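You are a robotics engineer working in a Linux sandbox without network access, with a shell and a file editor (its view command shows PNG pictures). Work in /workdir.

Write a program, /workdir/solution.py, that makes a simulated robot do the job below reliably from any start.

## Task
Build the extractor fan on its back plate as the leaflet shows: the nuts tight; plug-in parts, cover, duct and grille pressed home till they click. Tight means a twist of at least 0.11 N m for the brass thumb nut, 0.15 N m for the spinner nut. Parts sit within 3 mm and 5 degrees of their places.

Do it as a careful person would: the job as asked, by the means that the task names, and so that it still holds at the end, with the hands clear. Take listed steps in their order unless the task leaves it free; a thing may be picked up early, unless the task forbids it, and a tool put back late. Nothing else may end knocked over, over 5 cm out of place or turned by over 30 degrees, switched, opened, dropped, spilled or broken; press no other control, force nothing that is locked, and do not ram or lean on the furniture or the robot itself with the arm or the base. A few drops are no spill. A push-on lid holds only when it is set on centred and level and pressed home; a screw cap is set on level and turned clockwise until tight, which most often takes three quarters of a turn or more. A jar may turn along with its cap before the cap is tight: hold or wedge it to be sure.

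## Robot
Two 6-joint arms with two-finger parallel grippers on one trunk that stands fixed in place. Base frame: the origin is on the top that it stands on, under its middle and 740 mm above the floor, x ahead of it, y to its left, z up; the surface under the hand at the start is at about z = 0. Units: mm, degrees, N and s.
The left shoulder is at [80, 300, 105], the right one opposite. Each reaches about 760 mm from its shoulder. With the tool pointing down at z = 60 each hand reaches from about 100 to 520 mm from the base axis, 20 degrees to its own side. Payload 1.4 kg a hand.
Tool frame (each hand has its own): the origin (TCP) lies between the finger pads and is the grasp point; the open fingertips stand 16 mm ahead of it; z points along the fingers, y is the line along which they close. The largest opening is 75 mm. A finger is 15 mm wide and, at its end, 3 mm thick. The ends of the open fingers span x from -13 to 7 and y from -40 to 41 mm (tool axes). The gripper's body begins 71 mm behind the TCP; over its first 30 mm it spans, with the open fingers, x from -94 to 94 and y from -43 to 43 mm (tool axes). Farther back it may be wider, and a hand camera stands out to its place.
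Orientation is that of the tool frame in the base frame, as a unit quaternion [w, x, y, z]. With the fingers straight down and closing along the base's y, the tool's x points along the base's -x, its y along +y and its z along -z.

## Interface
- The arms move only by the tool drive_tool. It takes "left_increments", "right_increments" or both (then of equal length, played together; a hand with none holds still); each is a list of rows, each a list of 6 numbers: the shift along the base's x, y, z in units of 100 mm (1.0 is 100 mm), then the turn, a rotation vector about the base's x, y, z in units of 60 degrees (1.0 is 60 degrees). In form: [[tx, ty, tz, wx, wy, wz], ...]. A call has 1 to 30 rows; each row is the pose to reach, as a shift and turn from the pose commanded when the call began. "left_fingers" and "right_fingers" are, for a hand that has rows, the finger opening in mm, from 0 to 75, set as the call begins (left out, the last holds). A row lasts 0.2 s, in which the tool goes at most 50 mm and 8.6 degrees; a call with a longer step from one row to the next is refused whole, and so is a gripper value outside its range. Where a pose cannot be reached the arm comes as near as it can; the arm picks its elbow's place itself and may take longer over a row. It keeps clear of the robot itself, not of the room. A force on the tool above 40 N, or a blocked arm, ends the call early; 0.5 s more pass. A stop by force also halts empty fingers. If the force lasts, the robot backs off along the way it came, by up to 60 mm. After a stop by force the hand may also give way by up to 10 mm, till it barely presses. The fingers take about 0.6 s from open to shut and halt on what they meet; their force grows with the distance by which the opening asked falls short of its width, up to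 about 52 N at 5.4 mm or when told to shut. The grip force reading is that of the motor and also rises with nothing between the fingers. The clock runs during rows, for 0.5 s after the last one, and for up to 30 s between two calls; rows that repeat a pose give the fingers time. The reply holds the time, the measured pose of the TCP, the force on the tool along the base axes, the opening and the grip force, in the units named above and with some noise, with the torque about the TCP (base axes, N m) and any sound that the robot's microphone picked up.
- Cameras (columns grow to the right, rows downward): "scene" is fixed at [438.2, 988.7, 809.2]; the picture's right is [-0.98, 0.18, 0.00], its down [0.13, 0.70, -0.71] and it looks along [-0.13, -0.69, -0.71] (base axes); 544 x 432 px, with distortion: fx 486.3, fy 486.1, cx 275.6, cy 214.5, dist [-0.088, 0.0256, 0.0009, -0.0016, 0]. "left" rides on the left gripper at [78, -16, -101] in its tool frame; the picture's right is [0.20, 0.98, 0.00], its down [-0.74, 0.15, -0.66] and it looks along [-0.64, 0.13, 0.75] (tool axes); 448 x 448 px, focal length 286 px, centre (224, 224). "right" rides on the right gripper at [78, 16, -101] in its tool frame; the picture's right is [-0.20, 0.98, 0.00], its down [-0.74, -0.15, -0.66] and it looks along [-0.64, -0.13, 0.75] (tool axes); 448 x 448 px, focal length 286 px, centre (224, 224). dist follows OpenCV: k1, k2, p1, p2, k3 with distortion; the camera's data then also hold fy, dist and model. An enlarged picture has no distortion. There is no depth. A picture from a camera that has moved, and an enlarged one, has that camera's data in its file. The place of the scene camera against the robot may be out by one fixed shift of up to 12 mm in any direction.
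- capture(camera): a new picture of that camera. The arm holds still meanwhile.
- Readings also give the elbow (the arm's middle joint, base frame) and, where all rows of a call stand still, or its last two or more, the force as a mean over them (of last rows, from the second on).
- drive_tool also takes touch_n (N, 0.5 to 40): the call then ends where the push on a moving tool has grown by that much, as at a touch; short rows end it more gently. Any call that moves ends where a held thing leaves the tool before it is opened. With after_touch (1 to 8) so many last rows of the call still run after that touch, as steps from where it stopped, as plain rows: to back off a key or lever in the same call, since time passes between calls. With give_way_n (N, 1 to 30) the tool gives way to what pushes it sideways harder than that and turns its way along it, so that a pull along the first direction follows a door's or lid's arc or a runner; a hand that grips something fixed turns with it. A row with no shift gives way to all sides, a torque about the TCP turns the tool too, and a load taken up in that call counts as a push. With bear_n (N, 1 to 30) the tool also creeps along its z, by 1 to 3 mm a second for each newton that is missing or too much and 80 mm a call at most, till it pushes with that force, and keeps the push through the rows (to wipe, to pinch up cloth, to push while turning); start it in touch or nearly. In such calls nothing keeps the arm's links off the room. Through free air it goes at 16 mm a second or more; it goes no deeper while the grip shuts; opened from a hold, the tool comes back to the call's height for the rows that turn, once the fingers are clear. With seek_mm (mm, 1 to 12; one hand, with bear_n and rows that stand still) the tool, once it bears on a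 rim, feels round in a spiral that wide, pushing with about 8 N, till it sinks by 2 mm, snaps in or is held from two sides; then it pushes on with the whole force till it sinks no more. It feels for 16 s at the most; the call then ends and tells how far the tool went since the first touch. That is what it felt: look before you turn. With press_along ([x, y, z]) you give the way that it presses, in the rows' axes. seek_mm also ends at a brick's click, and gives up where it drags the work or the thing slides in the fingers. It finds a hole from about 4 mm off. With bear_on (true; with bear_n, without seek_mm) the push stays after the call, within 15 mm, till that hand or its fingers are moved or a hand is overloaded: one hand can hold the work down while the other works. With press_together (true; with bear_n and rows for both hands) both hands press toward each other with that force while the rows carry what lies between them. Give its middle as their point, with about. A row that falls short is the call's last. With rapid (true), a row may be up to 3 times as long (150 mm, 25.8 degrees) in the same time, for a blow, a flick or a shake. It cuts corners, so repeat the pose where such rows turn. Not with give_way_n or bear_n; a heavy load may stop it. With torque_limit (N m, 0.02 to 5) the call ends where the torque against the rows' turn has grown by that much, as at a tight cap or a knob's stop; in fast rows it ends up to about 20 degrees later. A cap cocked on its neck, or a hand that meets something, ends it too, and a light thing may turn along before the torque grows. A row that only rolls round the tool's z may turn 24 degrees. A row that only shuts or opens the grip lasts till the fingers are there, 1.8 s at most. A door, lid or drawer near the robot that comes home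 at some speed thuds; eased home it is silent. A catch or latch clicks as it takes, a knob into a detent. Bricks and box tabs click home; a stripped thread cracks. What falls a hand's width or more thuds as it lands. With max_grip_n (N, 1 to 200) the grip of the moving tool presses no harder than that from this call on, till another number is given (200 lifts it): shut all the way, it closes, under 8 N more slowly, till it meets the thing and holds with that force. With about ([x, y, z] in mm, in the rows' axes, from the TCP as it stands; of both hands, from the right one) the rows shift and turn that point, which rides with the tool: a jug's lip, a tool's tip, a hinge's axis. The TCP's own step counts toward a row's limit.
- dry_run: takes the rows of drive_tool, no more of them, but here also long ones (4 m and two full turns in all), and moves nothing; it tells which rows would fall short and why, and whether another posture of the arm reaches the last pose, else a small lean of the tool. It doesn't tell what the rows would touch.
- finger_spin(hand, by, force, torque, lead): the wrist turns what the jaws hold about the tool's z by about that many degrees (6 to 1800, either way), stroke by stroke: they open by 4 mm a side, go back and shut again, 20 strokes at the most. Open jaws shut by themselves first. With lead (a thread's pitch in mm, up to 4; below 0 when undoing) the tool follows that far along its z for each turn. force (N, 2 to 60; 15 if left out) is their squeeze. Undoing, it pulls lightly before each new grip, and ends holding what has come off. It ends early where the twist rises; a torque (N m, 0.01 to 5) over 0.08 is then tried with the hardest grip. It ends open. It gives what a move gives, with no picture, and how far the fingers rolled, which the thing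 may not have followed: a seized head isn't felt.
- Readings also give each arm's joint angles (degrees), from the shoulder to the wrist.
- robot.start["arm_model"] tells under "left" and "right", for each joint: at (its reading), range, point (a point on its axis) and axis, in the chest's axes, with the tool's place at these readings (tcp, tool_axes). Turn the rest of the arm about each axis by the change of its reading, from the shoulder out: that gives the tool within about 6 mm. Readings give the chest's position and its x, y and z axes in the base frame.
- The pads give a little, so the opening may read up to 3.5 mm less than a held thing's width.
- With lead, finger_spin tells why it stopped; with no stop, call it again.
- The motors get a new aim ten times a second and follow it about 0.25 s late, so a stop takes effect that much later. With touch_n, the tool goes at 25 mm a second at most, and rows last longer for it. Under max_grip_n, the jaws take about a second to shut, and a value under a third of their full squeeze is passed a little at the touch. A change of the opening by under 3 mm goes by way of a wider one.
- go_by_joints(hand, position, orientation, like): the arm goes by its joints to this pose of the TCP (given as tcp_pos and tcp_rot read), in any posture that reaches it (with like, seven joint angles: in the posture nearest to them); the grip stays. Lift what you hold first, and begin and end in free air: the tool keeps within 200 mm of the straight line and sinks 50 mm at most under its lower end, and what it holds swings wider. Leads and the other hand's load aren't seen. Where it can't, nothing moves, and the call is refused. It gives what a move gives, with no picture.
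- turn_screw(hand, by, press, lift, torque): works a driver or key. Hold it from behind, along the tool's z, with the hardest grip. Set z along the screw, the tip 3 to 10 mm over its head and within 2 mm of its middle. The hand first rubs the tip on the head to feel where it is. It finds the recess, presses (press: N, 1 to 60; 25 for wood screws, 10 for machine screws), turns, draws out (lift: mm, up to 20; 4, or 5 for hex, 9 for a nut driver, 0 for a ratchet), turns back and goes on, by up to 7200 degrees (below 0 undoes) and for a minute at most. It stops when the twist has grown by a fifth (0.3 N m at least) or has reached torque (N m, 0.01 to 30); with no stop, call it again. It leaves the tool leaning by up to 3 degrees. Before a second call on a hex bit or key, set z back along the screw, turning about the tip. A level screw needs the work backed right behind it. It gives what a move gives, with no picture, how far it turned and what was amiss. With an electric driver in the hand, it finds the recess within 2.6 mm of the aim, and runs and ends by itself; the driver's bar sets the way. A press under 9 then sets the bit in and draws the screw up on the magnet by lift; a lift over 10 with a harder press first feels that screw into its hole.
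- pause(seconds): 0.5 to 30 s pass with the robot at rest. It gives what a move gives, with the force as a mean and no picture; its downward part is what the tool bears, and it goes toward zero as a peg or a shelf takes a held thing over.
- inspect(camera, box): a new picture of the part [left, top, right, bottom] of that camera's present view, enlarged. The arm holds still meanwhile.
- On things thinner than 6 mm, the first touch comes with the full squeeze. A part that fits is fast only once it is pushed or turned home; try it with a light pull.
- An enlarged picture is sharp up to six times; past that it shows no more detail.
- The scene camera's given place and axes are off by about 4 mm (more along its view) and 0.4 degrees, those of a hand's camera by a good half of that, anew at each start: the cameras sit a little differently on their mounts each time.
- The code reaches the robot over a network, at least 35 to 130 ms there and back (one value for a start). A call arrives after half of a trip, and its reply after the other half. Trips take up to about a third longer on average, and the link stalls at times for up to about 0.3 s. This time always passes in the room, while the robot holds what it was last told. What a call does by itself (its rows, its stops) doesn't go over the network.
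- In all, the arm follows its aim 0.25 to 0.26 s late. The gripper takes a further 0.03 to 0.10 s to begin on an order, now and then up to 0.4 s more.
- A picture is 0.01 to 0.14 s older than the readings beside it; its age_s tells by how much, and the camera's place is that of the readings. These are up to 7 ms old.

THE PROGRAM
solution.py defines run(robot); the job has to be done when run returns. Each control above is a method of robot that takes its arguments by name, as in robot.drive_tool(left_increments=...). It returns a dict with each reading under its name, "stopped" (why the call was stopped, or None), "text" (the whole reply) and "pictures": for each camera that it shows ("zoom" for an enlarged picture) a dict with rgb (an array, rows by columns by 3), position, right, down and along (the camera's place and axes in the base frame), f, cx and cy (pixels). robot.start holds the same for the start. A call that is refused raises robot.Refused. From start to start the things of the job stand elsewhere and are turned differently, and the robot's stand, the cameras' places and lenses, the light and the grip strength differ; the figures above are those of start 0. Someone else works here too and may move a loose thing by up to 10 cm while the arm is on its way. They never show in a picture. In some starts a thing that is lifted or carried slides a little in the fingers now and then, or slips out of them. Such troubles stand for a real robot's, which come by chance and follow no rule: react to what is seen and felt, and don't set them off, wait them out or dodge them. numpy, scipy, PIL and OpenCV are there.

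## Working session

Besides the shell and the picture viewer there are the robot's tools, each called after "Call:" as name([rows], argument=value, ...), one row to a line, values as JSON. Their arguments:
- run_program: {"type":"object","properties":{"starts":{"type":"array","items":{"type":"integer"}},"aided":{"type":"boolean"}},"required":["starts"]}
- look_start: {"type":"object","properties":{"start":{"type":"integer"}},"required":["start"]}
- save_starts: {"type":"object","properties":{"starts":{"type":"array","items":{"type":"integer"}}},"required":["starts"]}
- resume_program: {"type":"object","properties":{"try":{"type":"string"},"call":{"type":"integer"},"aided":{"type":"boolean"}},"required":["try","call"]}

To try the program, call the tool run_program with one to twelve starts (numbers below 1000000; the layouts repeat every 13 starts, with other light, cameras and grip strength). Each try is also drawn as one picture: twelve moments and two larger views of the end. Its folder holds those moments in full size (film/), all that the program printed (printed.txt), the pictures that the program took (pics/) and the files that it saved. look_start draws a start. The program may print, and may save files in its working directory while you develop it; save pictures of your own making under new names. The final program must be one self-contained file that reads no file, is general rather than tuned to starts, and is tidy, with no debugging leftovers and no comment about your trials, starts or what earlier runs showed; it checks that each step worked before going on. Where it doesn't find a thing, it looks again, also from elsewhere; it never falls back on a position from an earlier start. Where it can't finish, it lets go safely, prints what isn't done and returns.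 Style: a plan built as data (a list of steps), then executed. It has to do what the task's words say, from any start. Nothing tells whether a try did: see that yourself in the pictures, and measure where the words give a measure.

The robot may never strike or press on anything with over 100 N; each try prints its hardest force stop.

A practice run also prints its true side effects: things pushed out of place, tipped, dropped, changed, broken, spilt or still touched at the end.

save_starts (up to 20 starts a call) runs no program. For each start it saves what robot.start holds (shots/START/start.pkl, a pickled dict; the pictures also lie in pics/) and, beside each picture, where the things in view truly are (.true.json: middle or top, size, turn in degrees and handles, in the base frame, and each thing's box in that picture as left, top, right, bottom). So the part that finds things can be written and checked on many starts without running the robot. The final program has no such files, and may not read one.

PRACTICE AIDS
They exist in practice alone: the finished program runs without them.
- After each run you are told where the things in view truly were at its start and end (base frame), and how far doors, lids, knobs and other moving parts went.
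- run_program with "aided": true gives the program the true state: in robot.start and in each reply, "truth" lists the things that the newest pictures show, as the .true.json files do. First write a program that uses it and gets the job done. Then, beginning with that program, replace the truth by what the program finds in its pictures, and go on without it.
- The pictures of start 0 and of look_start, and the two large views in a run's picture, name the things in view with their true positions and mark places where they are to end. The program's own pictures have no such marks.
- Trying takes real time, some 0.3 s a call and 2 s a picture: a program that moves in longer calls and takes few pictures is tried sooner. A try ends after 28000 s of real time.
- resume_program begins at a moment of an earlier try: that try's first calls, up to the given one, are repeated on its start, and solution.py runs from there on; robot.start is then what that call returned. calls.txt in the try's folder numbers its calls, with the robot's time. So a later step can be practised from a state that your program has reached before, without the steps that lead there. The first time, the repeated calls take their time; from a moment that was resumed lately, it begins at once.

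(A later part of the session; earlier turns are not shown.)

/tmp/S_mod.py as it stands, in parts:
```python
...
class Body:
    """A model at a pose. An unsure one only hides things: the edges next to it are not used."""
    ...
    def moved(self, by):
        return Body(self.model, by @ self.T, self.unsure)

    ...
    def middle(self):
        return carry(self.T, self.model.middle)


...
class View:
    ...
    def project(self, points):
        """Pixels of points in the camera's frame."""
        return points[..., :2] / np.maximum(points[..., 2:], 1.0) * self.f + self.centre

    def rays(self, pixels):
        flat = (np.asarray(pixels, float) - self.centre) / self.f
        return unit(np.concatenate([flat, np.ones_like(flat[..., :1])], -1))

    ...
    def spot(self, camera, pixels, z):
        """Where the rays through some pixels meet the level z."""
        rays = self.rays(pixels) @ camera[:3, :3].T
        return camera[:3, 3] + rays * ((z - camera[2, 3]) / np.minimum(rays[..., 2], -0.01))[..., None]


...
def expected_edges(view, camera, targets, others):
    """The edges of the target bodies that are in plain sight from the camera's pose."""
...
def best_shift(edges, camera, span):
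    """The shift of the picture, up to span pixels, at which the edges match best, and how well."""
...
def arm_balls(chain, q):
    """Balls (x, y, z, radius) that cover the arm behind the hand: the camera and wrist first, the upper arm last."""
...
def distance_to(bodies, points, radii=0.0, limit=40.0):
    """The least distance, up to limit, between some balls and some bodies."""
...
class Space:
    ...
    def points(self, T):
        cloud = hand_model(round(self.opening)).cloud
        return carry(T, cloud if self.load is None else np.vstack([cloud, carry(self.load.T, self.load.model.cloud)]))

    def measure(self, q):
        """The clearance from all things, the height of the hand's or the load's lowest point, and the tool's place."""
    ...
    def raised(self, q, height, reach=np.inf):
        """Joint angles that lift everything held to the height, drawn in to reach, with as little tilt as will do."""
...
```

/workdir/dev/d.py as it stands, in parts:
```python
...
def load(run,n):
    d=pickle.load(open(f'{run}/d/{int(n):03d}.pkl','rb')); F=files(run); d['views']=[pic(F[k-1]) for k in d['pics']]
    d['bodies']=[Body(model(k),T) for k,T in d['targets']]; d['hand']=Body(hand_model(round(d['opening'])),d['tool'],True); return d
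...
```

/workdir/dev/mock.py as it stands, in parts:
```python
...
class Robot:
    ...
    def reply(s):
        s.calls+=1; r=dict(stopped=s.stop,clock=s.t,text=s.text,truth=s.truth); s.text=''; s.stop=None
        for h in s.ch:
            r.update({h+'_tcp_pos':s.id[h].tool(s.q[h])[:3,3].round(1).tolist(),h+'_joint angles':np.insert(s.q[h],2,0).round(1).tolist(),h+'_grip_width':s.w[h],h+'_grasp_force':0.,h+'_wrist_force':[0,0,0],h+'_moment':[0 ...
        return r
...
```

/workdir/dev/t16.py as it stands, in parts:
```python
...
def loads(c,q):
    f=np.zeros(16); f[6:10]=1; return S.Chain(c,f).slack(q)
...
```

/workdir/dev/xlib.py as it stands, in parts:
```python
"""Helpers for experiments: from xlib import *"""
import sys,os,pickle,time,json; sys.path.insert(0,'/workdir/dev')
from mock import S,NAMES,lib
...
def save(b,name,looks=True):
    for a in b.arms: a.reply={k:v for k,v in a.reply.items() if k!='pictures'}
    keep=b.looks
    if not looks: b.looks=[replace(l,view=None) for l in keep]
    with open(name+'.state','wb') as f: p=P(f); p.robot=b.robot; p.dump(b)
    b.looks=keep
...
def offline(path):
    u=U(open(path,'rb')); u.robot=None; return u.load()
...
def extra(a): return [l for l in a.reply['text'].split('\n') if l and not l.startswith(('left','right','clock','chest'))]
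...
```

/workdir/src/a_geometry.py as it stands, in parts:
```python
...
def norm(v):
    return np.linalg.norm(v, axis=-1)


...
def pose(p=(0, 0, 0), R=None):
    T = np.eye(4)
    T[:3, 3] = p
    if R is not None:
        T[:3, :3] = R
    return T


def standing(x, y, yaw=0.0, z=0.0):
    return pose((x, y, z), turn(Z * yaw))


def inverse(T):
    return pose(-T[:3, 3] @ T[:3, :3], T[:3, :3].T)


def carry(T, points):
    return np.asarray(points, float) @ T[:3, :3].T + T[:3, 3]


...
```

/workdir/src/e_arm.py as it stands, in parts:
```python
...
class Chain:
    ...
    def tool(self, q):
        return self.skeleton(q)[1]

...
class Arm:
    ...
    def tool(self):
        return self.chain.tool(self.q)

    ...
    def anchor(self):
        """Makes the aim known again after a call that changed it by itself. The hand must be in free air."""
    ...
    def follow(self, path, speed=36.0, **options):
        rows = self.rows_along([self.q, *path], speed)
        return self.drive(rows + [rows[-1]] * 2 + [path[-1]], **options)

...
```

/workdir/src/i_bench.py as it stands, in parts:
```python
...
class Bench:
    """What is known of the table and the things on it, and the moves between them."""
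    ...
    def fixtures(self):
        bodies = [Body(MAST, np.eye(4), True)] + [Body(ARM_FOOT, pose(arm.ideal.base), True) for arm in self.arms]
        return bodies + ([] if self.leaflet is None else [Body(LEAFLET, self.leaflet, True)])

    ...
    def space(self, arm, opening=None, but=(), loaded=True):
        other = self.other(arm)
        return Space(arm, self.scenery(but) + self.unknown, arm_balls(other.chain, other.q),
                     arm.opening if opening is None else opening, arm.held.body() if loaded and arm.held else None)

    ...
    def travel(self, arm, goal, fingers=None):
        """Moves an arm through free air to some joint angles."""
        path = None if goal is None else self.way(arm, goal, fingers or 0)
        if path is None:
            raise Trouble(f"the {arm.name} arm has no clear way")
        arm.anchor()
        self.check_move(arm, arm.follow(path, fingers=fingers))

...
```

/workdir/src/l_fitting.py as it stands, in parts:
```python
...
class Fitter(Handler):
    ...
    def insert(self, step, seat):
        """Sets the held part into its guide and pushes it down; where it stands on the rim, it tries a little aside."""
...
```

```bash
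cd /workdir && awk '/STEP 10/{p=1} p' runs/035_start10/log.txt | cut -c1-200 | head -20; tail -9 runs/035_start10/lags.txt | python -c "
import sys,json,numpy as np
for l in sys.stdin:
    d=json.loads(l); print(d[0],d[1],np.round(d[2],1),np.round(d[3],2),d[4])"; python - <<'E'
import json,numpy as np
np.set_printoptions(suppress=True,linewidth=200)
L=[json.loads(l) for l in open('/workdir/runs/035_start10/pulses.txt')]
for d in [d for d in L if d[1][0]>70][-14:]: print(np.round(d[1],1),np.round(d[2],2),np.round(d[3],2))
E
sed -n 150,168p runs/035_start10/calls.txt | tr '\n' ';'
```

```text
  317 STEP 10 cover
  317   pick left cover [ 239. -233.] tilt -31 skew 0
  326    loose cover m 0.90 174 moved [-0.5 -0.3 -0.2  0.1 -0.2 -0.3] d019
  326     look left pic 49 [  51. -189.  119.]
  335     trim 5 pulses, off [ 0.3  0.1  2.5  0.  -0.6  0.2]
  340    held w 43.6 m 0.88 off [-8.1 -0.9 -5.9  1.  -2.4 -0.3] d020
  349    WATCH m 0.37 best 0.50 moved [0. 0. 0. 0. 0. 0.] d021
  349    sight m 0.81 981 jump [-0.2 -0.6  0. ] held 0.37 rel [ 4.5 -1.9 28.1] lean [-2.   0.8] yaw 0.5 d022
  351    WATCH m 0.38 best 0.31 moved [0. 0. 0. 0. 0. 0.] d023
  351    sight m 0.75 716 jump [0.2 0.4 0. ] held 0.38 rel [ 3.7 -9.   6.8] lean [-1.6  1.6] yaw -0.0 d024
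  354    WATCH m 0.41 best 0.54 moved [0. 0. 0. 0. 0. 0.] d025
  354    sight m 0.74 763 jump [-0.3 -0.4 -0.3] held 0.41 rel [  4.5 -12.5   7.8] lean [-1.7  2.5] yaw -0.0 d026
  357       reply left w 43.6 [363.1  99.3  53.8] F [-0.8, 2.8, 11.5] | None | ['heard: pop']
  368     trim 14 pulses, off [13.2 -6.5  4.8 -1.5 -4.   0. ]
  368    WATCH m 0.39 best 0.58 moved [0. 0. 0. 0. 0. 0.] d027
  368    sight m 0.74 761 jump [ 0.2 -0.5  0.2] held 0.39 rel [  4.9 -13.5   9.2] lean [-1.8  3.8] yaw 0.0 d028
  382     trim 14 pulses, off [13.3 -5.9  4.6 -1.4 -4.1  0.2]
  386    push to 0 4 N -> rel [  6.4 -12.5   7. ] F [-6.1, 3.8, 17.5] clicks 0 w 43.6
  388    push to 0 8 N -> rel [  4.9 -10.9   1.9] F [-2.5, 2.9, 22.9] clicks 0 w 43.6
  390    push to 0 12 N -> rel [ 6.3 -6.5 -1.8] F [-3.7, 3.1, 24.2] clicks 0 w 43.6
left capacitor [  40.    41.8   61.5   79.9   88.7 -102.2] [-0.15  0.22 -0.36  0.37  0.18  0.4 ] [1.0, 1.0, -1.0, 1.0, 1.0, 1.0]
left capacitor [  40.2   41.7   63.3   77.9   88.6 -102.2] [ 0.01 -0.05 -0.03 -0.19  0.08 -0.18] [1.0, -1.0, 1.0, -1.0, -1.0, 1.0]
left None [  40.2   42.8   57.2   83.9   88.2 -102.3] [-0.    0.04  0.17  0.02  0.02  0.05] [-1.0, 1.0, -1.0, 1.0, 1.0, -1.0]
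left None [ 81.5  53.9  37.7  76.2 116.1  58.7] [-0.   -1.5   2.58 -1.45 -0.04 -0.89] [1.0, 1.0, -1.0, 1.0, 1.0, -1.0]
left None [ 79.6  56.4  41.   69.8 116.   56.8] [ 0.28 -0.1   0.07  0.41  0.48 -0.11] [-1.0, 1.0, 1.0, -1.0, -1.0, -1.0]
left cover [ 81.2  57.2  40.6  73.1 116.6  58.4] [-0.56  0.86  5.24 -4.71 -0.22 -1.18] [1.0, 1.0, -1.0, 1.0, 1.0, 1.0]
left cover [ 31.8   4.4 113.8  35.3  85.1 -13.7] [ 0.49  0.38  3.3  -4.72  1.83  0.04] [1.0, -1.0, 1.0, -1.0, 1.0, 1.0]
left cover [ 31.7   6.8 116.7  29.5  84.3 -14.1] [ 0.4   1.29  2.32 -5.45  1.26 -0.31] [-1.0, 1.0, 1.0, -1.0, -1.0, -1.0]
left cover [ 31.6   6.8 117.   28.3  84.1 -14.1] [ 0.42  0.75  1.15 -4.66  1.06 -0.21] [-1.0, -1.0, -1.0, 1.0, -1.0, 1.0]
[ 79.6  56.4  41.   69.8 116.   56.8] [-0.27  0.19  0.   -0.53 -0.43  0.  ] [-0.18  0.02 -0.03 -0.75 -0.41 -0.09]
[ 79.4  56.4  41.   69.1 115.6  56.7] [0.   0.21 0.   0.26 0.23 0.56] [ 0.07 -0.04  0.46  0.08  0.31  0.4 ]
[ 79.5  56.4  41.5  69.1 115.9  57.1] [ 0.    0.    0.   -0.16  0.14  0.  ] [ 0.01 -0.04  0.03 -0.03  0.3  -0.01]
[ 79.5  56.4  41.5  69.1 116.2  57.1] [ 0.    0.    0.   -0.16 -0.    0.  ] [-0.01  0.01 -0.   -0.11  0.    0.  ]
[ 79.5  56.4  41.5  69.  116.2  57.1] [ 0.    0.    0.   -0.   -0.16  0.  ] [ 0.02 -0.    0.    0.01 -0.01 -0.  ]
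[ 79.5  56.4  41.5  69.  116.2  57.1] [0.   0.27 0.   0.   0.   0.  ] [0.05 0.74 0.02 0.   0.08 0.  ]
150 313.5 s drive_tool;151 314.6 s drive_tool;152 316.8 s drive_tool;153 316.9 s capture;154 316.9 s inspect;155 324.6 s drive_tool;156 326.0 s drive_tool;157 326.0 s inspect;158 326.1 s capture;159 330.0 s drive_tool;160 331.0 s drive_tool;161 332.2 s drive_tool;162 333.1 s drive_tool;163 334.1 s drive_tool;164 335.1 s drive_tool;165 336.1 s drive_tool;166 337.3 s drive_tool;167 338.9 s drive_tool;168 340.3 s drive_tool;
```

```bash
cd /workdir && cat > solution.py <<'E'
import sys; sys.path.insert(0,'/workdir/dev')
from xlib import *
def run(robot):
    b=Bench(robot); a=b.left
    for arm in b.arms:
        arm.anchor(); arm.follow([b.space(arm).raised(arm.q,140,300),PARKED],fingers=10)
    def dry(q):
        d=gap(a.ideal.tool(a.sent),a.ideal.tool(np.array(q)))/np.repeat([100,60],3)
        r=robot.dry_run(left_increments=[d.tolist()]); print('DRY',q,{k:v for k,v in r.items() if k!='pictures'})
    b.travel(a,np.array([60,25,75,80,100,50.]),60)
    goal=np.array([81.5,55.4,35.1,77.65,116.1,59.6])
    dry(goal); dry(goal-[0,5,0,0,0,0]);  dry(goal-[15,0,0,0,0,0])
    a.follow([goal-[0,12,-8,-4,0,0]]); print('LAG',(a.q-a.aim).round(2)); print(a.reply['text'])
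    a.follow([goal],12); print('LAG',(a.q-a.aim).round(2)); print(a.reply['text'])
    a.follow([goal-[0,12,-8,-4,0,0]],12); print('LAG',(a.q-a.aim).round(2)); print(extra(a))
    a.follow([np.array([60,25,75,80,100,50.])]); print('LAG',(a.q-a.aim).round(2)); print(extra(a))
E
```

```text
(no output)
```

Call:
run_program(starts=[10])

```text
start 10: the program ran to its end; ended at 23 s after 12 calls; force stops 0; side effects: none; picture: runs/036_start10/film.png
truly, at the start (base frame, mm): motor grommet middle [195.0, 209.0, 5.0], turned 104.0 degrees; motor grommet middle [644.0, 101.0, 5.0], turned 135.0 degrees; motor grommet middle [389.0, 253.0, 5.0], turned 117.0 degrees; fan motor middle [197.0, 17.0, 39.0], turned 14.0 degrees; impeller middle [462.0, -73.0, 15.0], turned -52.0 degrees; brass thumb nut middle [616.0, 53.0, 11.0], turned 9.0 degrees; brass thumb nut middle [512.0, 4.0, 11.0], turned -32.0 degrees; brass thumb nut middle [344.0, 275.0, 11.0], turned 140.0 degrees; spinner nut middle [327.0, 0.0, 10.0], turned -94.0 degrees; motor capacitor middle [306.0, 150.0, 16.0], turned -42.0 degrees; timer module middle [371.0, -121.0, 15.0], turned -123.0 degrees; damp sensor middle [297.0, -114.0, 13.0], turned 77.0 degrees; wiring cover middle [238.0, -232.0, 21.0], turned 73.0 degrees; fan duct middle [684.0, 253.0, 46.0], turned 136.0 degrees; fan grille middle [544.0, 370.0, 12.0], turned 108.0 degrees; fan leaflet middle [685.0, -112.0, 133.0], turned -138.0 degrees
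truly, at the end (base frame, mm): motor grommet middle [195.0, 209.0, 5.0], turned 104.0 degrees; motor grommet middle [644.0, 101.0, 5.0], turned 135.0 degrees; motor grommet middle [389.0, 253.0, 5.0], turned 117.0 degrees; fan motor middle [197.0, 17.0, 39.0], turned 14.0 degrees; brass thumb nut middle [344.0, 275.0, 11.0], turned 140.0 degrees; spinner nut middle [327.0, 0.0, 10.0], turned -94.0 degrees; motor capacitor middle [306.0, 150.0, 16.0], turned -42.0 degrees; timer module middle [371.0, -121.0, 15.0], turned -123.0 degrees; damp sensor middle [297.0, -114.0, 13.0], turned 77.0 degrees; wiring cover middle [238.0, -232.0, 21.0], turned 73.0 degrees; fan duct middle [684.0, 253.0, 46.0], turned 136.0 degrees; fan grille middle [544.0, 370.0, 12.0], turned 108.0 degrees
DRY [ 81.5   55.4   35.1   77.65 116.1   59.6 ] {'stopped': None, 'text': 'every row is in reach', 'every row is in reach': ''}
DRY [ 81.5   50.4   35.1   77.65 116.1   59.6 ] {'stopped': None, 'text': 'every row is in reach', 'every row is in reach': ''}
DRY [ 66.5   55.4   35.1   77.65 116.1   59.6 ] {'stopped': None, 'text': 'every row is in reach', 'every row is in reach': ''}
LAG [ 0.11  0.51 -1.07  0.78 -0.4  -0.2 ]
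clock: 15.7
left_tcp_pos: [166.1, -159.1, 132.6]
left_tcp_rot: [0.242, 0.164, 0.956, -0.019]
left_wrist_force: [0.0, -1.8, 1.6]
left_moment: [0.02, 0.05, -0.01]
left_grip_width: 59.7
left_grasp_force: 0.1
left_joint angles: [81.6, 43.9, 0.0, 42.0, 82.4, 115.7, 59.4]
left_elbow: [89.2, 97.9, 294.6]
right_tcp_pos: [255.2, -334.2, 168.2]
right_tcp_rot: [0.061, 0.086, 0.994, -0.006]
right_wrist_force: [-0.4, 0.5, 0.9]
right_moment: [0.06, 0.03, -0.01]
right_grip_width: 10.0
right_grasp_force: 0.0
right_joint angles: [-9.9, -12.1, 0.0, 104.6, 80.4, 90.1, 0.0]
right_elbow: [25.3, -296.0, 364.1]
left joints allow a turn about the tool's z of: [30.0, -50.0]
chest position: [0.0, 0.1, 105.1]
chest axes: [[1.0, 0.0, 0.0], [0.0, 1.0, 0.0], [0.0, 0.0, 1.0]]
LAG [ 0.07 -0.97  0.4   0.63 -0.19  0.1 ]
clock: 18.1
left_tcp_pos: [172.4, -195.9, 79.2]
left_tcp_rot: [0.244, 0.162, 0.956, -0.02]
left_wrist_force: [-0.9, 10.8, -1.6]
left_moment: [0.03, 0.09, -0.06]
left_grip_width: 59.7
left_grasp_force: 0.0
left_joint angles: [81.6, 54.4, 0.0, 35.5, 78.3, 115.9, 59.7]
left_elbow: [91.6, 68.7, 260.0]
left hand out of reach, approached as far as the arm can: row 8 (row 8: the arm would meet the other arm; short by 3.0 mm and 0.0 degrees)
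right_tcp_pos: [255.2, -334.2, 168.2]
right_tcp_rot: [0.061, 0.086, 0.994, -0.006]
right_wrist_force: [-0.7, 0.6, 0.1]
right_moment: [0.01, 0.04, -0.01]
right_grip_width: 10.0
right_grasp_force: 0.0
right_joint angles: [-9.9, -12.1, 0.0, 104.7, 80.4, 90.1, 0.0]
right_elbow: [25.3, -296.0, 364.1]
left joints allow a turn about the tool's z of: [0.0, -40.0]
chest position: [0.0, 0.1, 105.1]
chest axes: [[1.0, 0.0, 0.0], [0.0, 1.0, 0.0], [0.0, 0.0, 1.0]]
LAG [-0.2   0.8   0.09 -0.37  0.2  -0.2 ]
[]
LAG [-0.12  0.93 -0.83 -0.05  0.71  0.81]
[]
```

```bash
cd /workdir && cat dev/sub.py dev/lib.py | head -50; grep -l "loose damp" runs/*/log.txt | while read f; do echo $f $(grep "loose damp" $f | awk '{print $NF}'); done; python - <<'E'
import sys; sys.path.insert(0,'/workdir/dev')
from xlib import *
b=offline('/workdir/runs/035_start10/s09.state')
sp=b.space(b.left,60,but=b.loose)
for q in ([81.5,55.4,35.1,77.65,116.1,59.6],[81.8,56.3,35.4,77.8,116.8,59.6],[81.2,57.2,40.6,73.1,116.6,58.4],[79.5,56.4,41.5,69,116.2,57.1]):
    q=np.array(q); balls=arm_balls(b.left.chain,q); o=sp.other_arm
    D=norm(balls[:,None,:3]-o[:,:3])-balls[:,3:]-o[:,3]
    print(sp.measure(q)[0].round(1),D.min().round(1),np.unravel_index(D.argmin(),D.shape), distance_to(b.fixtures()[2:3],balls[:10,:3],balls[:10,3]))
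E
```

```text
def sub(f,a,b,cnt=1):
    f='/workdir/src/'+[x for x in __import__('os').listdir('/workdir/src') if x.startswith(f)][0]
    s=open(f).read(); assert a in s,(f,a); open(f,'w').write(s.replace(a,b) if cnt==0 else s.replace(a,b,cnt))
def cut(f,a,b,new=''):
    """Replaces from the start of a up to (not including) b; b=None: to the end."""
    f='/workdir/src/'+[x for x in __import__('os').listdir('/workdir/src') if x.startswith(f)][0]
    s=open(f).read(); i=s.index(a); j=len(s) if b is None else s.index(b,i+1); open(f,'w').write(s[:i]+new+s[j:]); return s[i:j]
import glob,types,sys,os,numpy as np,cv2,importlib.util
from PIL import Image
def source(): return ''.join(open(f).read() for f in sorted(glob.glob('/workdir/src/*.py')))
def load():
    if 'S_mod' in sys.modules: return sys.modules['S_mod']
    path='S_src.py' if '/runs/' in os.getcwd() and os.path.exists('solution.py') and not os.path.exists('S_src.py') else '/tmp/S_%d.py'%os.getpid()
    open(path,'w').write(source()); sys.dont_write_bytecode=True
    spec=importlib.util.spec_from_file_location('S_mod',os.path.abspath(path)); m=importlib.util.module_from_spec(spec); sys.modules['S_mod']=m; spec.loader.exec_module(m); return m
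np.set_printoptions(precision=2,suppress=True,linewidth=200)
def overlay(S,view,cam,targets,others,scale=1,col=(0,255,255),im=None):
    if im is None: im=cv2.resize(view.rgb,None,fx=scale,fy=scale,interpolation=cv2.INTER_CUBIC)
    e=S.expected_edges(view,cam,targets,others) if targets else None
    if e is not None and len(e.points):
        for p in e.pixels(cam)[0]:
            x,y=np.round((p+.5)*scale-.5).astype(int); im[y,x]=col
            if scale>=2: im[y-1:y+1,x-1:x+1]=col
    return im
def sheet(ims,out,cols=3):
    h=max(i.shape[0] for i in ims);w=max(i.shape[1] for i in ims);rows=-(-len(ims)//cols)
    W=np.zeros((h*rows,w*cols,3),np.uint8)
    for k,i in enumerate(ims): W[k//cols*h:k//cols*h+i.shape[0],k%cols*w:k%cols*w+i.shape[1]]=i
    Image.fromarray(W).save(out)
runs/035_start1/log.txt d003
runs/035_start10/log.txt d001
runs/035_start11/log.txt d001 d019
runs/035_start5/log.txt d001 d003 d021
14.5 31.3 (np.int64(3), np.int64(14)) 23.52860956024267
11.5 26.3 (np.int64(3), np.int64(14)) 21.37629939231826
13.4 21.8 (np.int64(3), np.int64(14)) 19.020897975079635
22.6 29.9 (np.int64(3), np.int64(14)) 27.46270531825806
```

```bash
cd /workdir && cat > /tmp/t1.py <<'E'
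import sys; sys.path.insert(0,'/workdir/dev')
from xlib import *
import d as D,glob,re
b=offline('/workdir/runs/035_start10/s09.state')
sp=b.space(b.left,60,but=b.loose)
for q in ([81.5,55.4,35.1,77.65,116.1,59.6],[81.8,56.3,35.4,77.8,116.8,59.6]):
    q=np.array(q); pts=sp.points(b.left.chain.tool(q)); o=sp.other_arm
    print((norm(pts[::12,None]-o[:,:3])-8-o[:,3]).min(), distance_to(sp.bodies,pts))
def trial(d,yaw,mode):
    view,camera=d['views'][0],d['cam']; T0=d['bodies'][0].T; model=d['bodies'][0].model
    L=min((T for n,T in d['loose'] if MODELS[n] is model),key=lambda T:norm(T[:2,3]-T0[:2,3]))
    body=Body(model,L@standing(0,0,yaw)); others=[d['hand']]
    edges=expected_edges(view,camera,[body],others)
    scale=view.f/norm(body.middle-camera[:3,3])
    shift,_=best_shift(edges,camera,14*scale)
    at=view.project(carry(inverse(camera),body.middle))+shift
    if mode==0: to=view.spot(camera,at,body.middle[2])
    else: to=carry(camera,view.rays(at)*norm(body.middle-camera[:3,3]))
    body=body.moved(pose(to-body.middle))
    r=fit([view],camera,[body],others,pose(body.middle),[5,5,3,.3,.3,6],[3,2,1.2,.8])
    return r,gap(L,r.move@body.T)
for run,ns in (('035_start1',[3,23,24]),('035_start10',[1,19]),('035_start11',[1,19]),('035_start5',[1,3,21])):
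    for n in ns:
        d=D.load('/workdir/runs/'+run,n); print(run,n,d['targets'][0][0])
        for yaw in (0,90):
            for mode in (0,1):
                r,g=trial(d,yaw,mode); print('   ',yaw,mode,'m %.2f'%r.match,r.count,g.round(1))
E
python /tmp/t1.py
```

```text
15.732825694554975 14.496227999223976
12.100908530542128 11.539400113000227
035_start1 3 damp sensor
    0 0 m 0.99 78 [-0.7  2.3 -2.9  0.1  0.2  0.7]
    0 1 m 0.99 78 [-0.7  2.3 -3.   0.1  0.2  0.7]
    90 0 m 0.68 62 [ 0.6  3.  -2.5 -0.  -0.  91.7]
    90 1 m 0.70 61 [ 0.   0.3 -6.5  0.  -0.  92.1]
035_start1 23 cover
    0 0 m 0.02 129 [-21.9  10.9  -0.2   0.   -0.    0.2]
    0 1 m 0.85 92 [-4.2 -2.7 -5.8 -0.   0.   1.4]
    90 0 m 0.04 89 [-22.   23.7   0.3   0.    0.   90.8]
    90 1 m 0.46 63 [-0.3  3.9 -9.9 -0.   0.  89.7]
035_start1 24 cover
    0 0 m 0.02 142 [-19.2  14.4  -1.    0.   -0.   -0.1]
    0 1 m 0.86 88 [ 0.3 -1.3 -7.   0.   0.   0.4]
    90 0 m 0.02 92 [-27.2  29.9   1.1  -0.   -0.   88.1]
    90 1 m 0.55 63 [  0.5   4.8 -12.   -0.    0.   89.4]
035_start10 1 damp sensor
    0 0 m 0.99 76 [ 1.8  0.3 -2.1 -0.  -0.   0.5]
    0 1 m 0.99 76 [ 1.8  0.3 -2.1 -0.  -0.   0.5]
    90 0 m 0.90 61 [ 2.   1.2 -2.9 -0.1  0.1 91.8]
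    90 1 m 0.90 61 [ 2.   1.2 -3.  -0.1  0.1 91.8]
035_start10 19 cover
    0 0 m 0.90 174 [-0.5 -0.3 -0.2  0.1 -0.2 -0.3]
    0 1 m 0.90 174 [-0.5 -0.3 -0.2  0.1 -0.2 -0.3]
    90 0 m 0.01 147 [ 22.  -13.5  -0.6   0.   -0.   88.9]
    90 1 m 0.15 128 [ 4.6 -8.9 10.3  0.   0.  89.3]
035_start11 1 damp sensor
    0 0 m 0.69 99 [-3.6  5.6  3.8  0.1  0.1 13.4]
    0 1 m 0.71 99 [-3.5  5.3  3.2  0.1  0.1 13.4]
    90 0 m 0.39 98 [-4.1  6.   4.4  0.   0.  95.2]
    90 1 m 0.36 98 [-3.9  5.7  3.6  0.   0.  95.5]
035_start11 19 damp sensor
    0 0 m 0.85 81 [ 2.7 -0.5  6.   0.2 -0.  -0.7]
    0 1 m 0.85 81 [ 2.6 -0.5  6.1  0.1 -0.1 -0.7]
    90 0 m 0.97 81 [ 8.2 -0.6 -2.1  0.  -0.  90. ]
    90 1 m 0.97 81 [ 8.1 -0.6 -2.   0.  -0.  90. ]
035_start5 1 damp sensor
    0 0 m 0.68 62 [ 0.9  3.  -7.9  0.   0.1  3. ]
    0 1 m 0.75 62 [ 1.3  3.6 -9.  -0.   0.1  3.2]
    90 0 m 0.95 82 [-2.4 -0.8  0.1 -0.1  0.1 94.8]
    90 1 m 0.95 82 [-2.4 -0.8  0.  -0.1  0.2 94.8]
035_start5 3 damp sensor
    0 0 m 0.86 72 [-7.8 -4.   7.5  0.2  0.  -0. ]
    0 1 m 0.86 72 [-7.7 -4.   7.4  0.2  0.  -0.1]
    90 0 m 0.99 77 [-2.9 -2.9 -1.1  0.1 -0.  90.6]
    90 1 m 0.99 77 [-2.9 -2.9 -1.2  0.1 -0.  90.6]
035_start5 21 damp sensor
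    0 0 m 0.85 80 [ 0.8 -0.4  6.8  0.1 -0.1 -0.5]
    0 1 m 0.85 80 [ 0.7 -0.4  6.9  0.1 -0.1 -0.5]
    90 0 m 0.98 81 [ 6.1 -1.9 -1.6  0.1  0.1 90.2]
    90 1 m 0.98 80 [ 6.1 -1.9 -1.4  0.1  0.1 90.2]
```

```bash
cd /workdir && python dev/d.py 035_start2 14 15 17 035_start1 26 28 31 035_start3 44 46 && cp /tmp/d.png /tmp/d5.png; tail -12 runs/035_start1/log.txt | cut -c1-160
```

```text
  563    held w 32.4 m 0.78 off [-0.6  0.4 -0.7 -0.4 -0.6  1.3] d036
  569    sight m 0.78 610 jump [-0.9 -0.6 -1.6] held 0.74 rel [-1.   0.1 18.2] lean [-0.2  0.1] yaw 0.5 d037
  571    sight m 0.80 582 jump [-0.1  1.   0. ] held 0.77 rel [ 1.1  0.  13.4] lean [-0.1  0.1] yaw 0.2 d038
  577     trim 6 pulses, off [-0.3  0.1  5.5  0.  -1.   0.1]
  577    sight m 0.80 579 jump [0.3 0.4 0. ] held 0.78 rel [ 0.1 -0.6 13.2] lean [-0.4 -0.9] yaw 0.2 d039
  578     trim 1 pulses, off [-0.2  0.1  5.4  0.1 -1.1  0. ]
  582       reply left w 32.2 [380.2 320.5 127.4] F [3.8, -0.3, 10.4] | None | ['heard: snap, pop']
  582    push to 0 4 N -> rel [-0.3  0.8 -1. ] F [3.8, -0.3, 10.4] clicks 1 w 32.2
  588    sight m 0.76 645 jump [-0.3 -0.3 -0.1] d040
  588    fitted? grille m 0.78 1197 off [ 0.4  0.2 -0.1  0.   0.   0.9] sd [0.1 0.1 0.1 0.1 0.1 1. ]
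  588 PRINT fitted: grille
  591 END cpu 92 210 calls 94 pics 223 MB
```

View /tmp/d5.png

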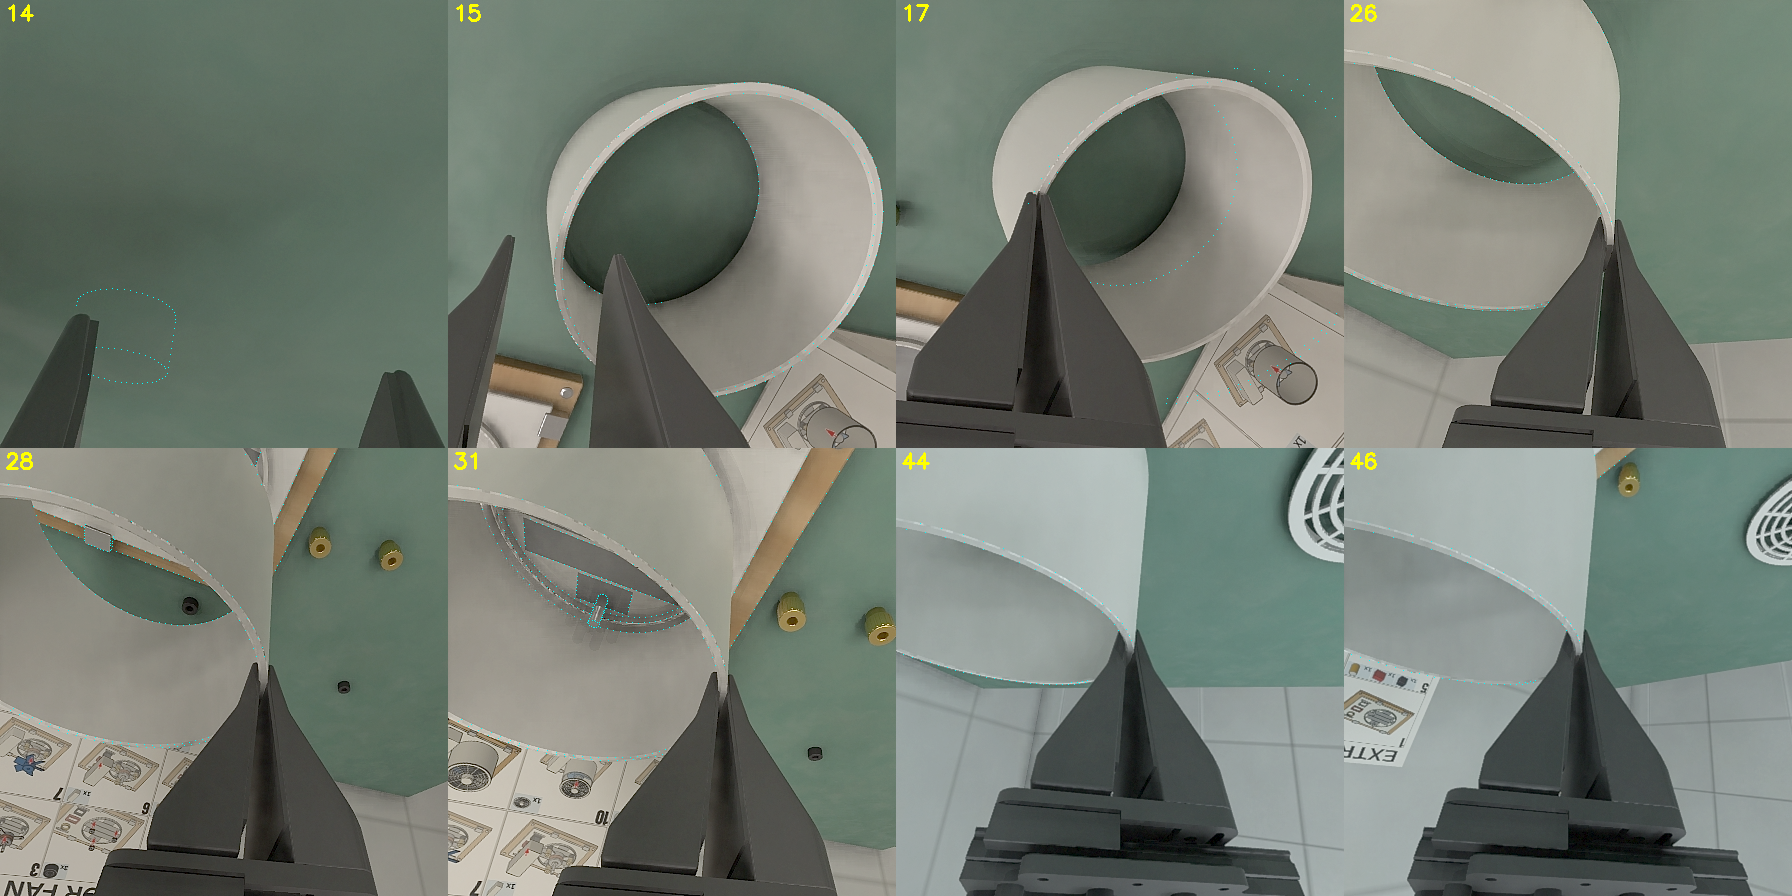

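```bash
cd /workdir && grep -rhn "heard" runs/*/log.txt runs/*/printed.txt 2>/dev/null | grep -o "heard: [a-z, ]*" | sort | uniq -c; grep -r "pop" runs/*/log.txt runs/*/printed.txt | cut -c1-230 | head -20; python dev/d.py 035_start3 33 35 36 37 38 39 035_start8 32 33
```

```text
      1 heard: pop
     18 heard: snap
      1 heard: snap stopped in row 
      3 heard: snap, pop
runs/035_start1/log.txt:  582       reply left w 32.2 [380.2 320.5 127.4] F [3.8, -0.3, 10.4] | None | ['heard: snap, pop']
runs/035_start10/log.txt:  357       reply left w 43.6 [363.1  99.3  53.8] F [-0.8, 2.8, 11.5] | None | ['heard: pop']
runs/031_start4/printed.txt:  f 4 h -0.6 [3.2, -1.3, 10.7] ['heard: snap, pop']
runs/031_start9/printed.txt:  f 4 h 0.6 [6.7, -3.3, 9.4] ['heard: snap, pop']
```

View /tmp/d.png

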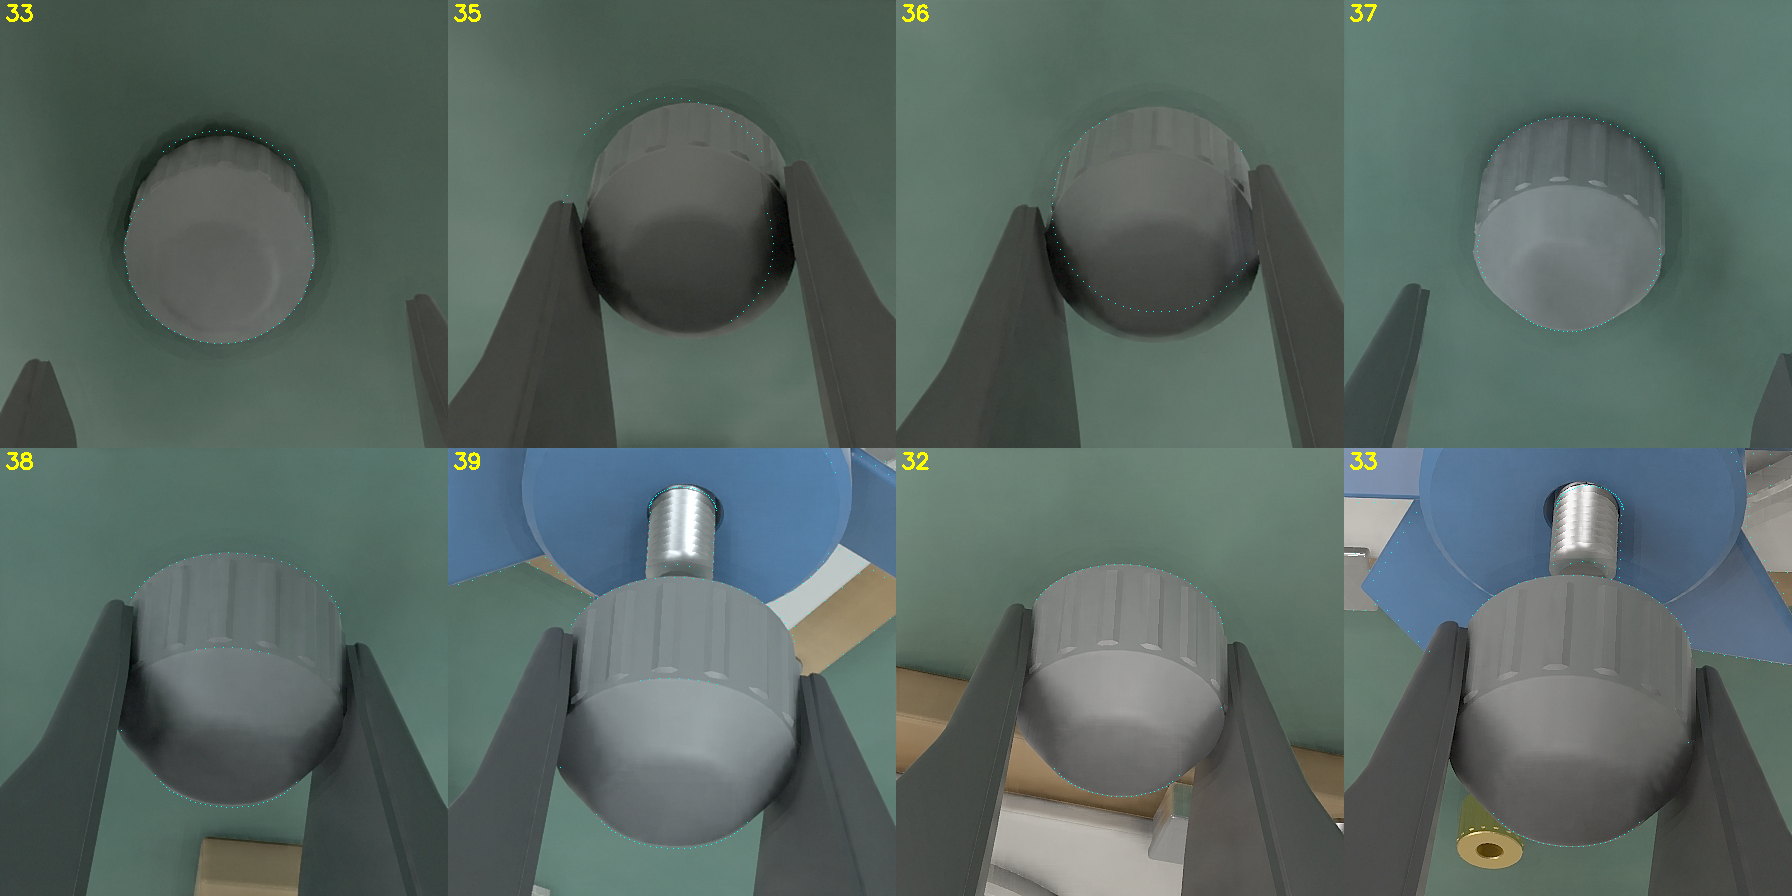

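```bash
cd /workdir && for r in 031_start4 031_start9; do grep -n -B7 -A5 "pop" runs/$r/printed.txt | cut -c1-200; echo; done; grep -B6 "heard: snap" runs/031_start*/printed.txt | grep -i "grille\|duct\|cover" | cut -c1-160 | head; ls runs | tail -22 | tr '\n' ' '
```

```text
13-  7 held grille w 32.4 m 0.80 683 moved [-0.4  0.5 -0.4  0.  -0.4  0.9]
14-grille clock 196.0 tilt -8
15-saved held14 at clock 196.0
16-  8  203s m [0.85 0.02] rel [-1.2 -1.9 16.8] lean [0.5 0.1] yaw 0.0 F 0.6
17-  9  206s m [0.85 0.06] rel [-0.   0.4 11.9] lean [0.3 0.1] yaw 0.1 F 1.5
18- 10  210s m [0.87 0.25] rel [ 0.3  0.2 12.8] lean [-1.2 -0.1] yaw 0.1 F -0.5
19- 11  216s m [0.82 0.39] rel [-1.  -0.2  2.7] lean [0.8 0.2] yaw 0.1 F -1.8
20:  f 4 h -0.6 [3.2, -1.3, 10.7] ['heard: snap, pop']
21- 12  221s m [0.83 0.  ] rel [-0.7 -0.1 -0.3] lean [0.8 0.2] yaw 0.2 F 1.4
22-saved done14 at clock 229.9
23-[([380.0, 220.0, 116.0], -17.0, 0)]
24-  trouble the cover is not where it was
25- 13 held cover w 43.1 m 0.83 126 moved [-0.2 -0.5  0.7  0.4  0.  -0.1]

25- 14 held grille w 32.4 m 0.82 703 moved [ 0.2  0.1 -0.3  0.1 -0.2  0.2]
26-grille clock 322.5 tilt -15
27-saved held14 at clock 322.5
28- 15  328s m [0.73 0.61] rel [-1.3 -0.7 14.3] lean [0.3 0.4] yaw -0.8 F -2.0
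29- 16  331s m [0.74 0.1 ] rel [-1.9  0.5  8.9] lean [0.5 0.3] yaw -0.8 F -2.7
30- 17  346s m [0.73 0.73] rel [ 0.5  0.  11.4] lean [-0.  -0.5] yaw -0.7 F 0.0
31- 18  356s m [0.73 0.06] rel [-0.1 -1.1  4.8] lean [0.8 0.5] yaw -0.7 F 0.3
32:  f 4 h 0.6 [6.7, -3.3, 9.4] ['heard: snap, pop']
33- 19  360s m [0.72 0.  ] rel [-0.1  0.3  0.5] lean [0.1 0.1] yaw -0.6 F 2.1
34-saved done14 at clock 368.4
35-[([424.0, 99.0, 116.0], -63.0, 0)]

runs/031_start4/printed.txt-duct clock 140.1 tilt -15
runs/031_start4/printed.txt-grille clock 196.0 tilt -8
runs/031_start9/printed.txt-cover clock 142.2 tilt -8
runs/031_start9/printed.txt-duct clock 252.7 tilt -24
runs/031_start9/printed.txt-grille clock 322.5 tilt -15
032_start110 033_start111 033_start112 033_start113 033_start114 033_start115 033_start116 034_start0 034_start1 034_start4 034_start5 034_start9 035_start1 035_start10 035_start11 035_start2 035_start3 035_start5 035_start6 035_start7 035_start8 036_start10 
```

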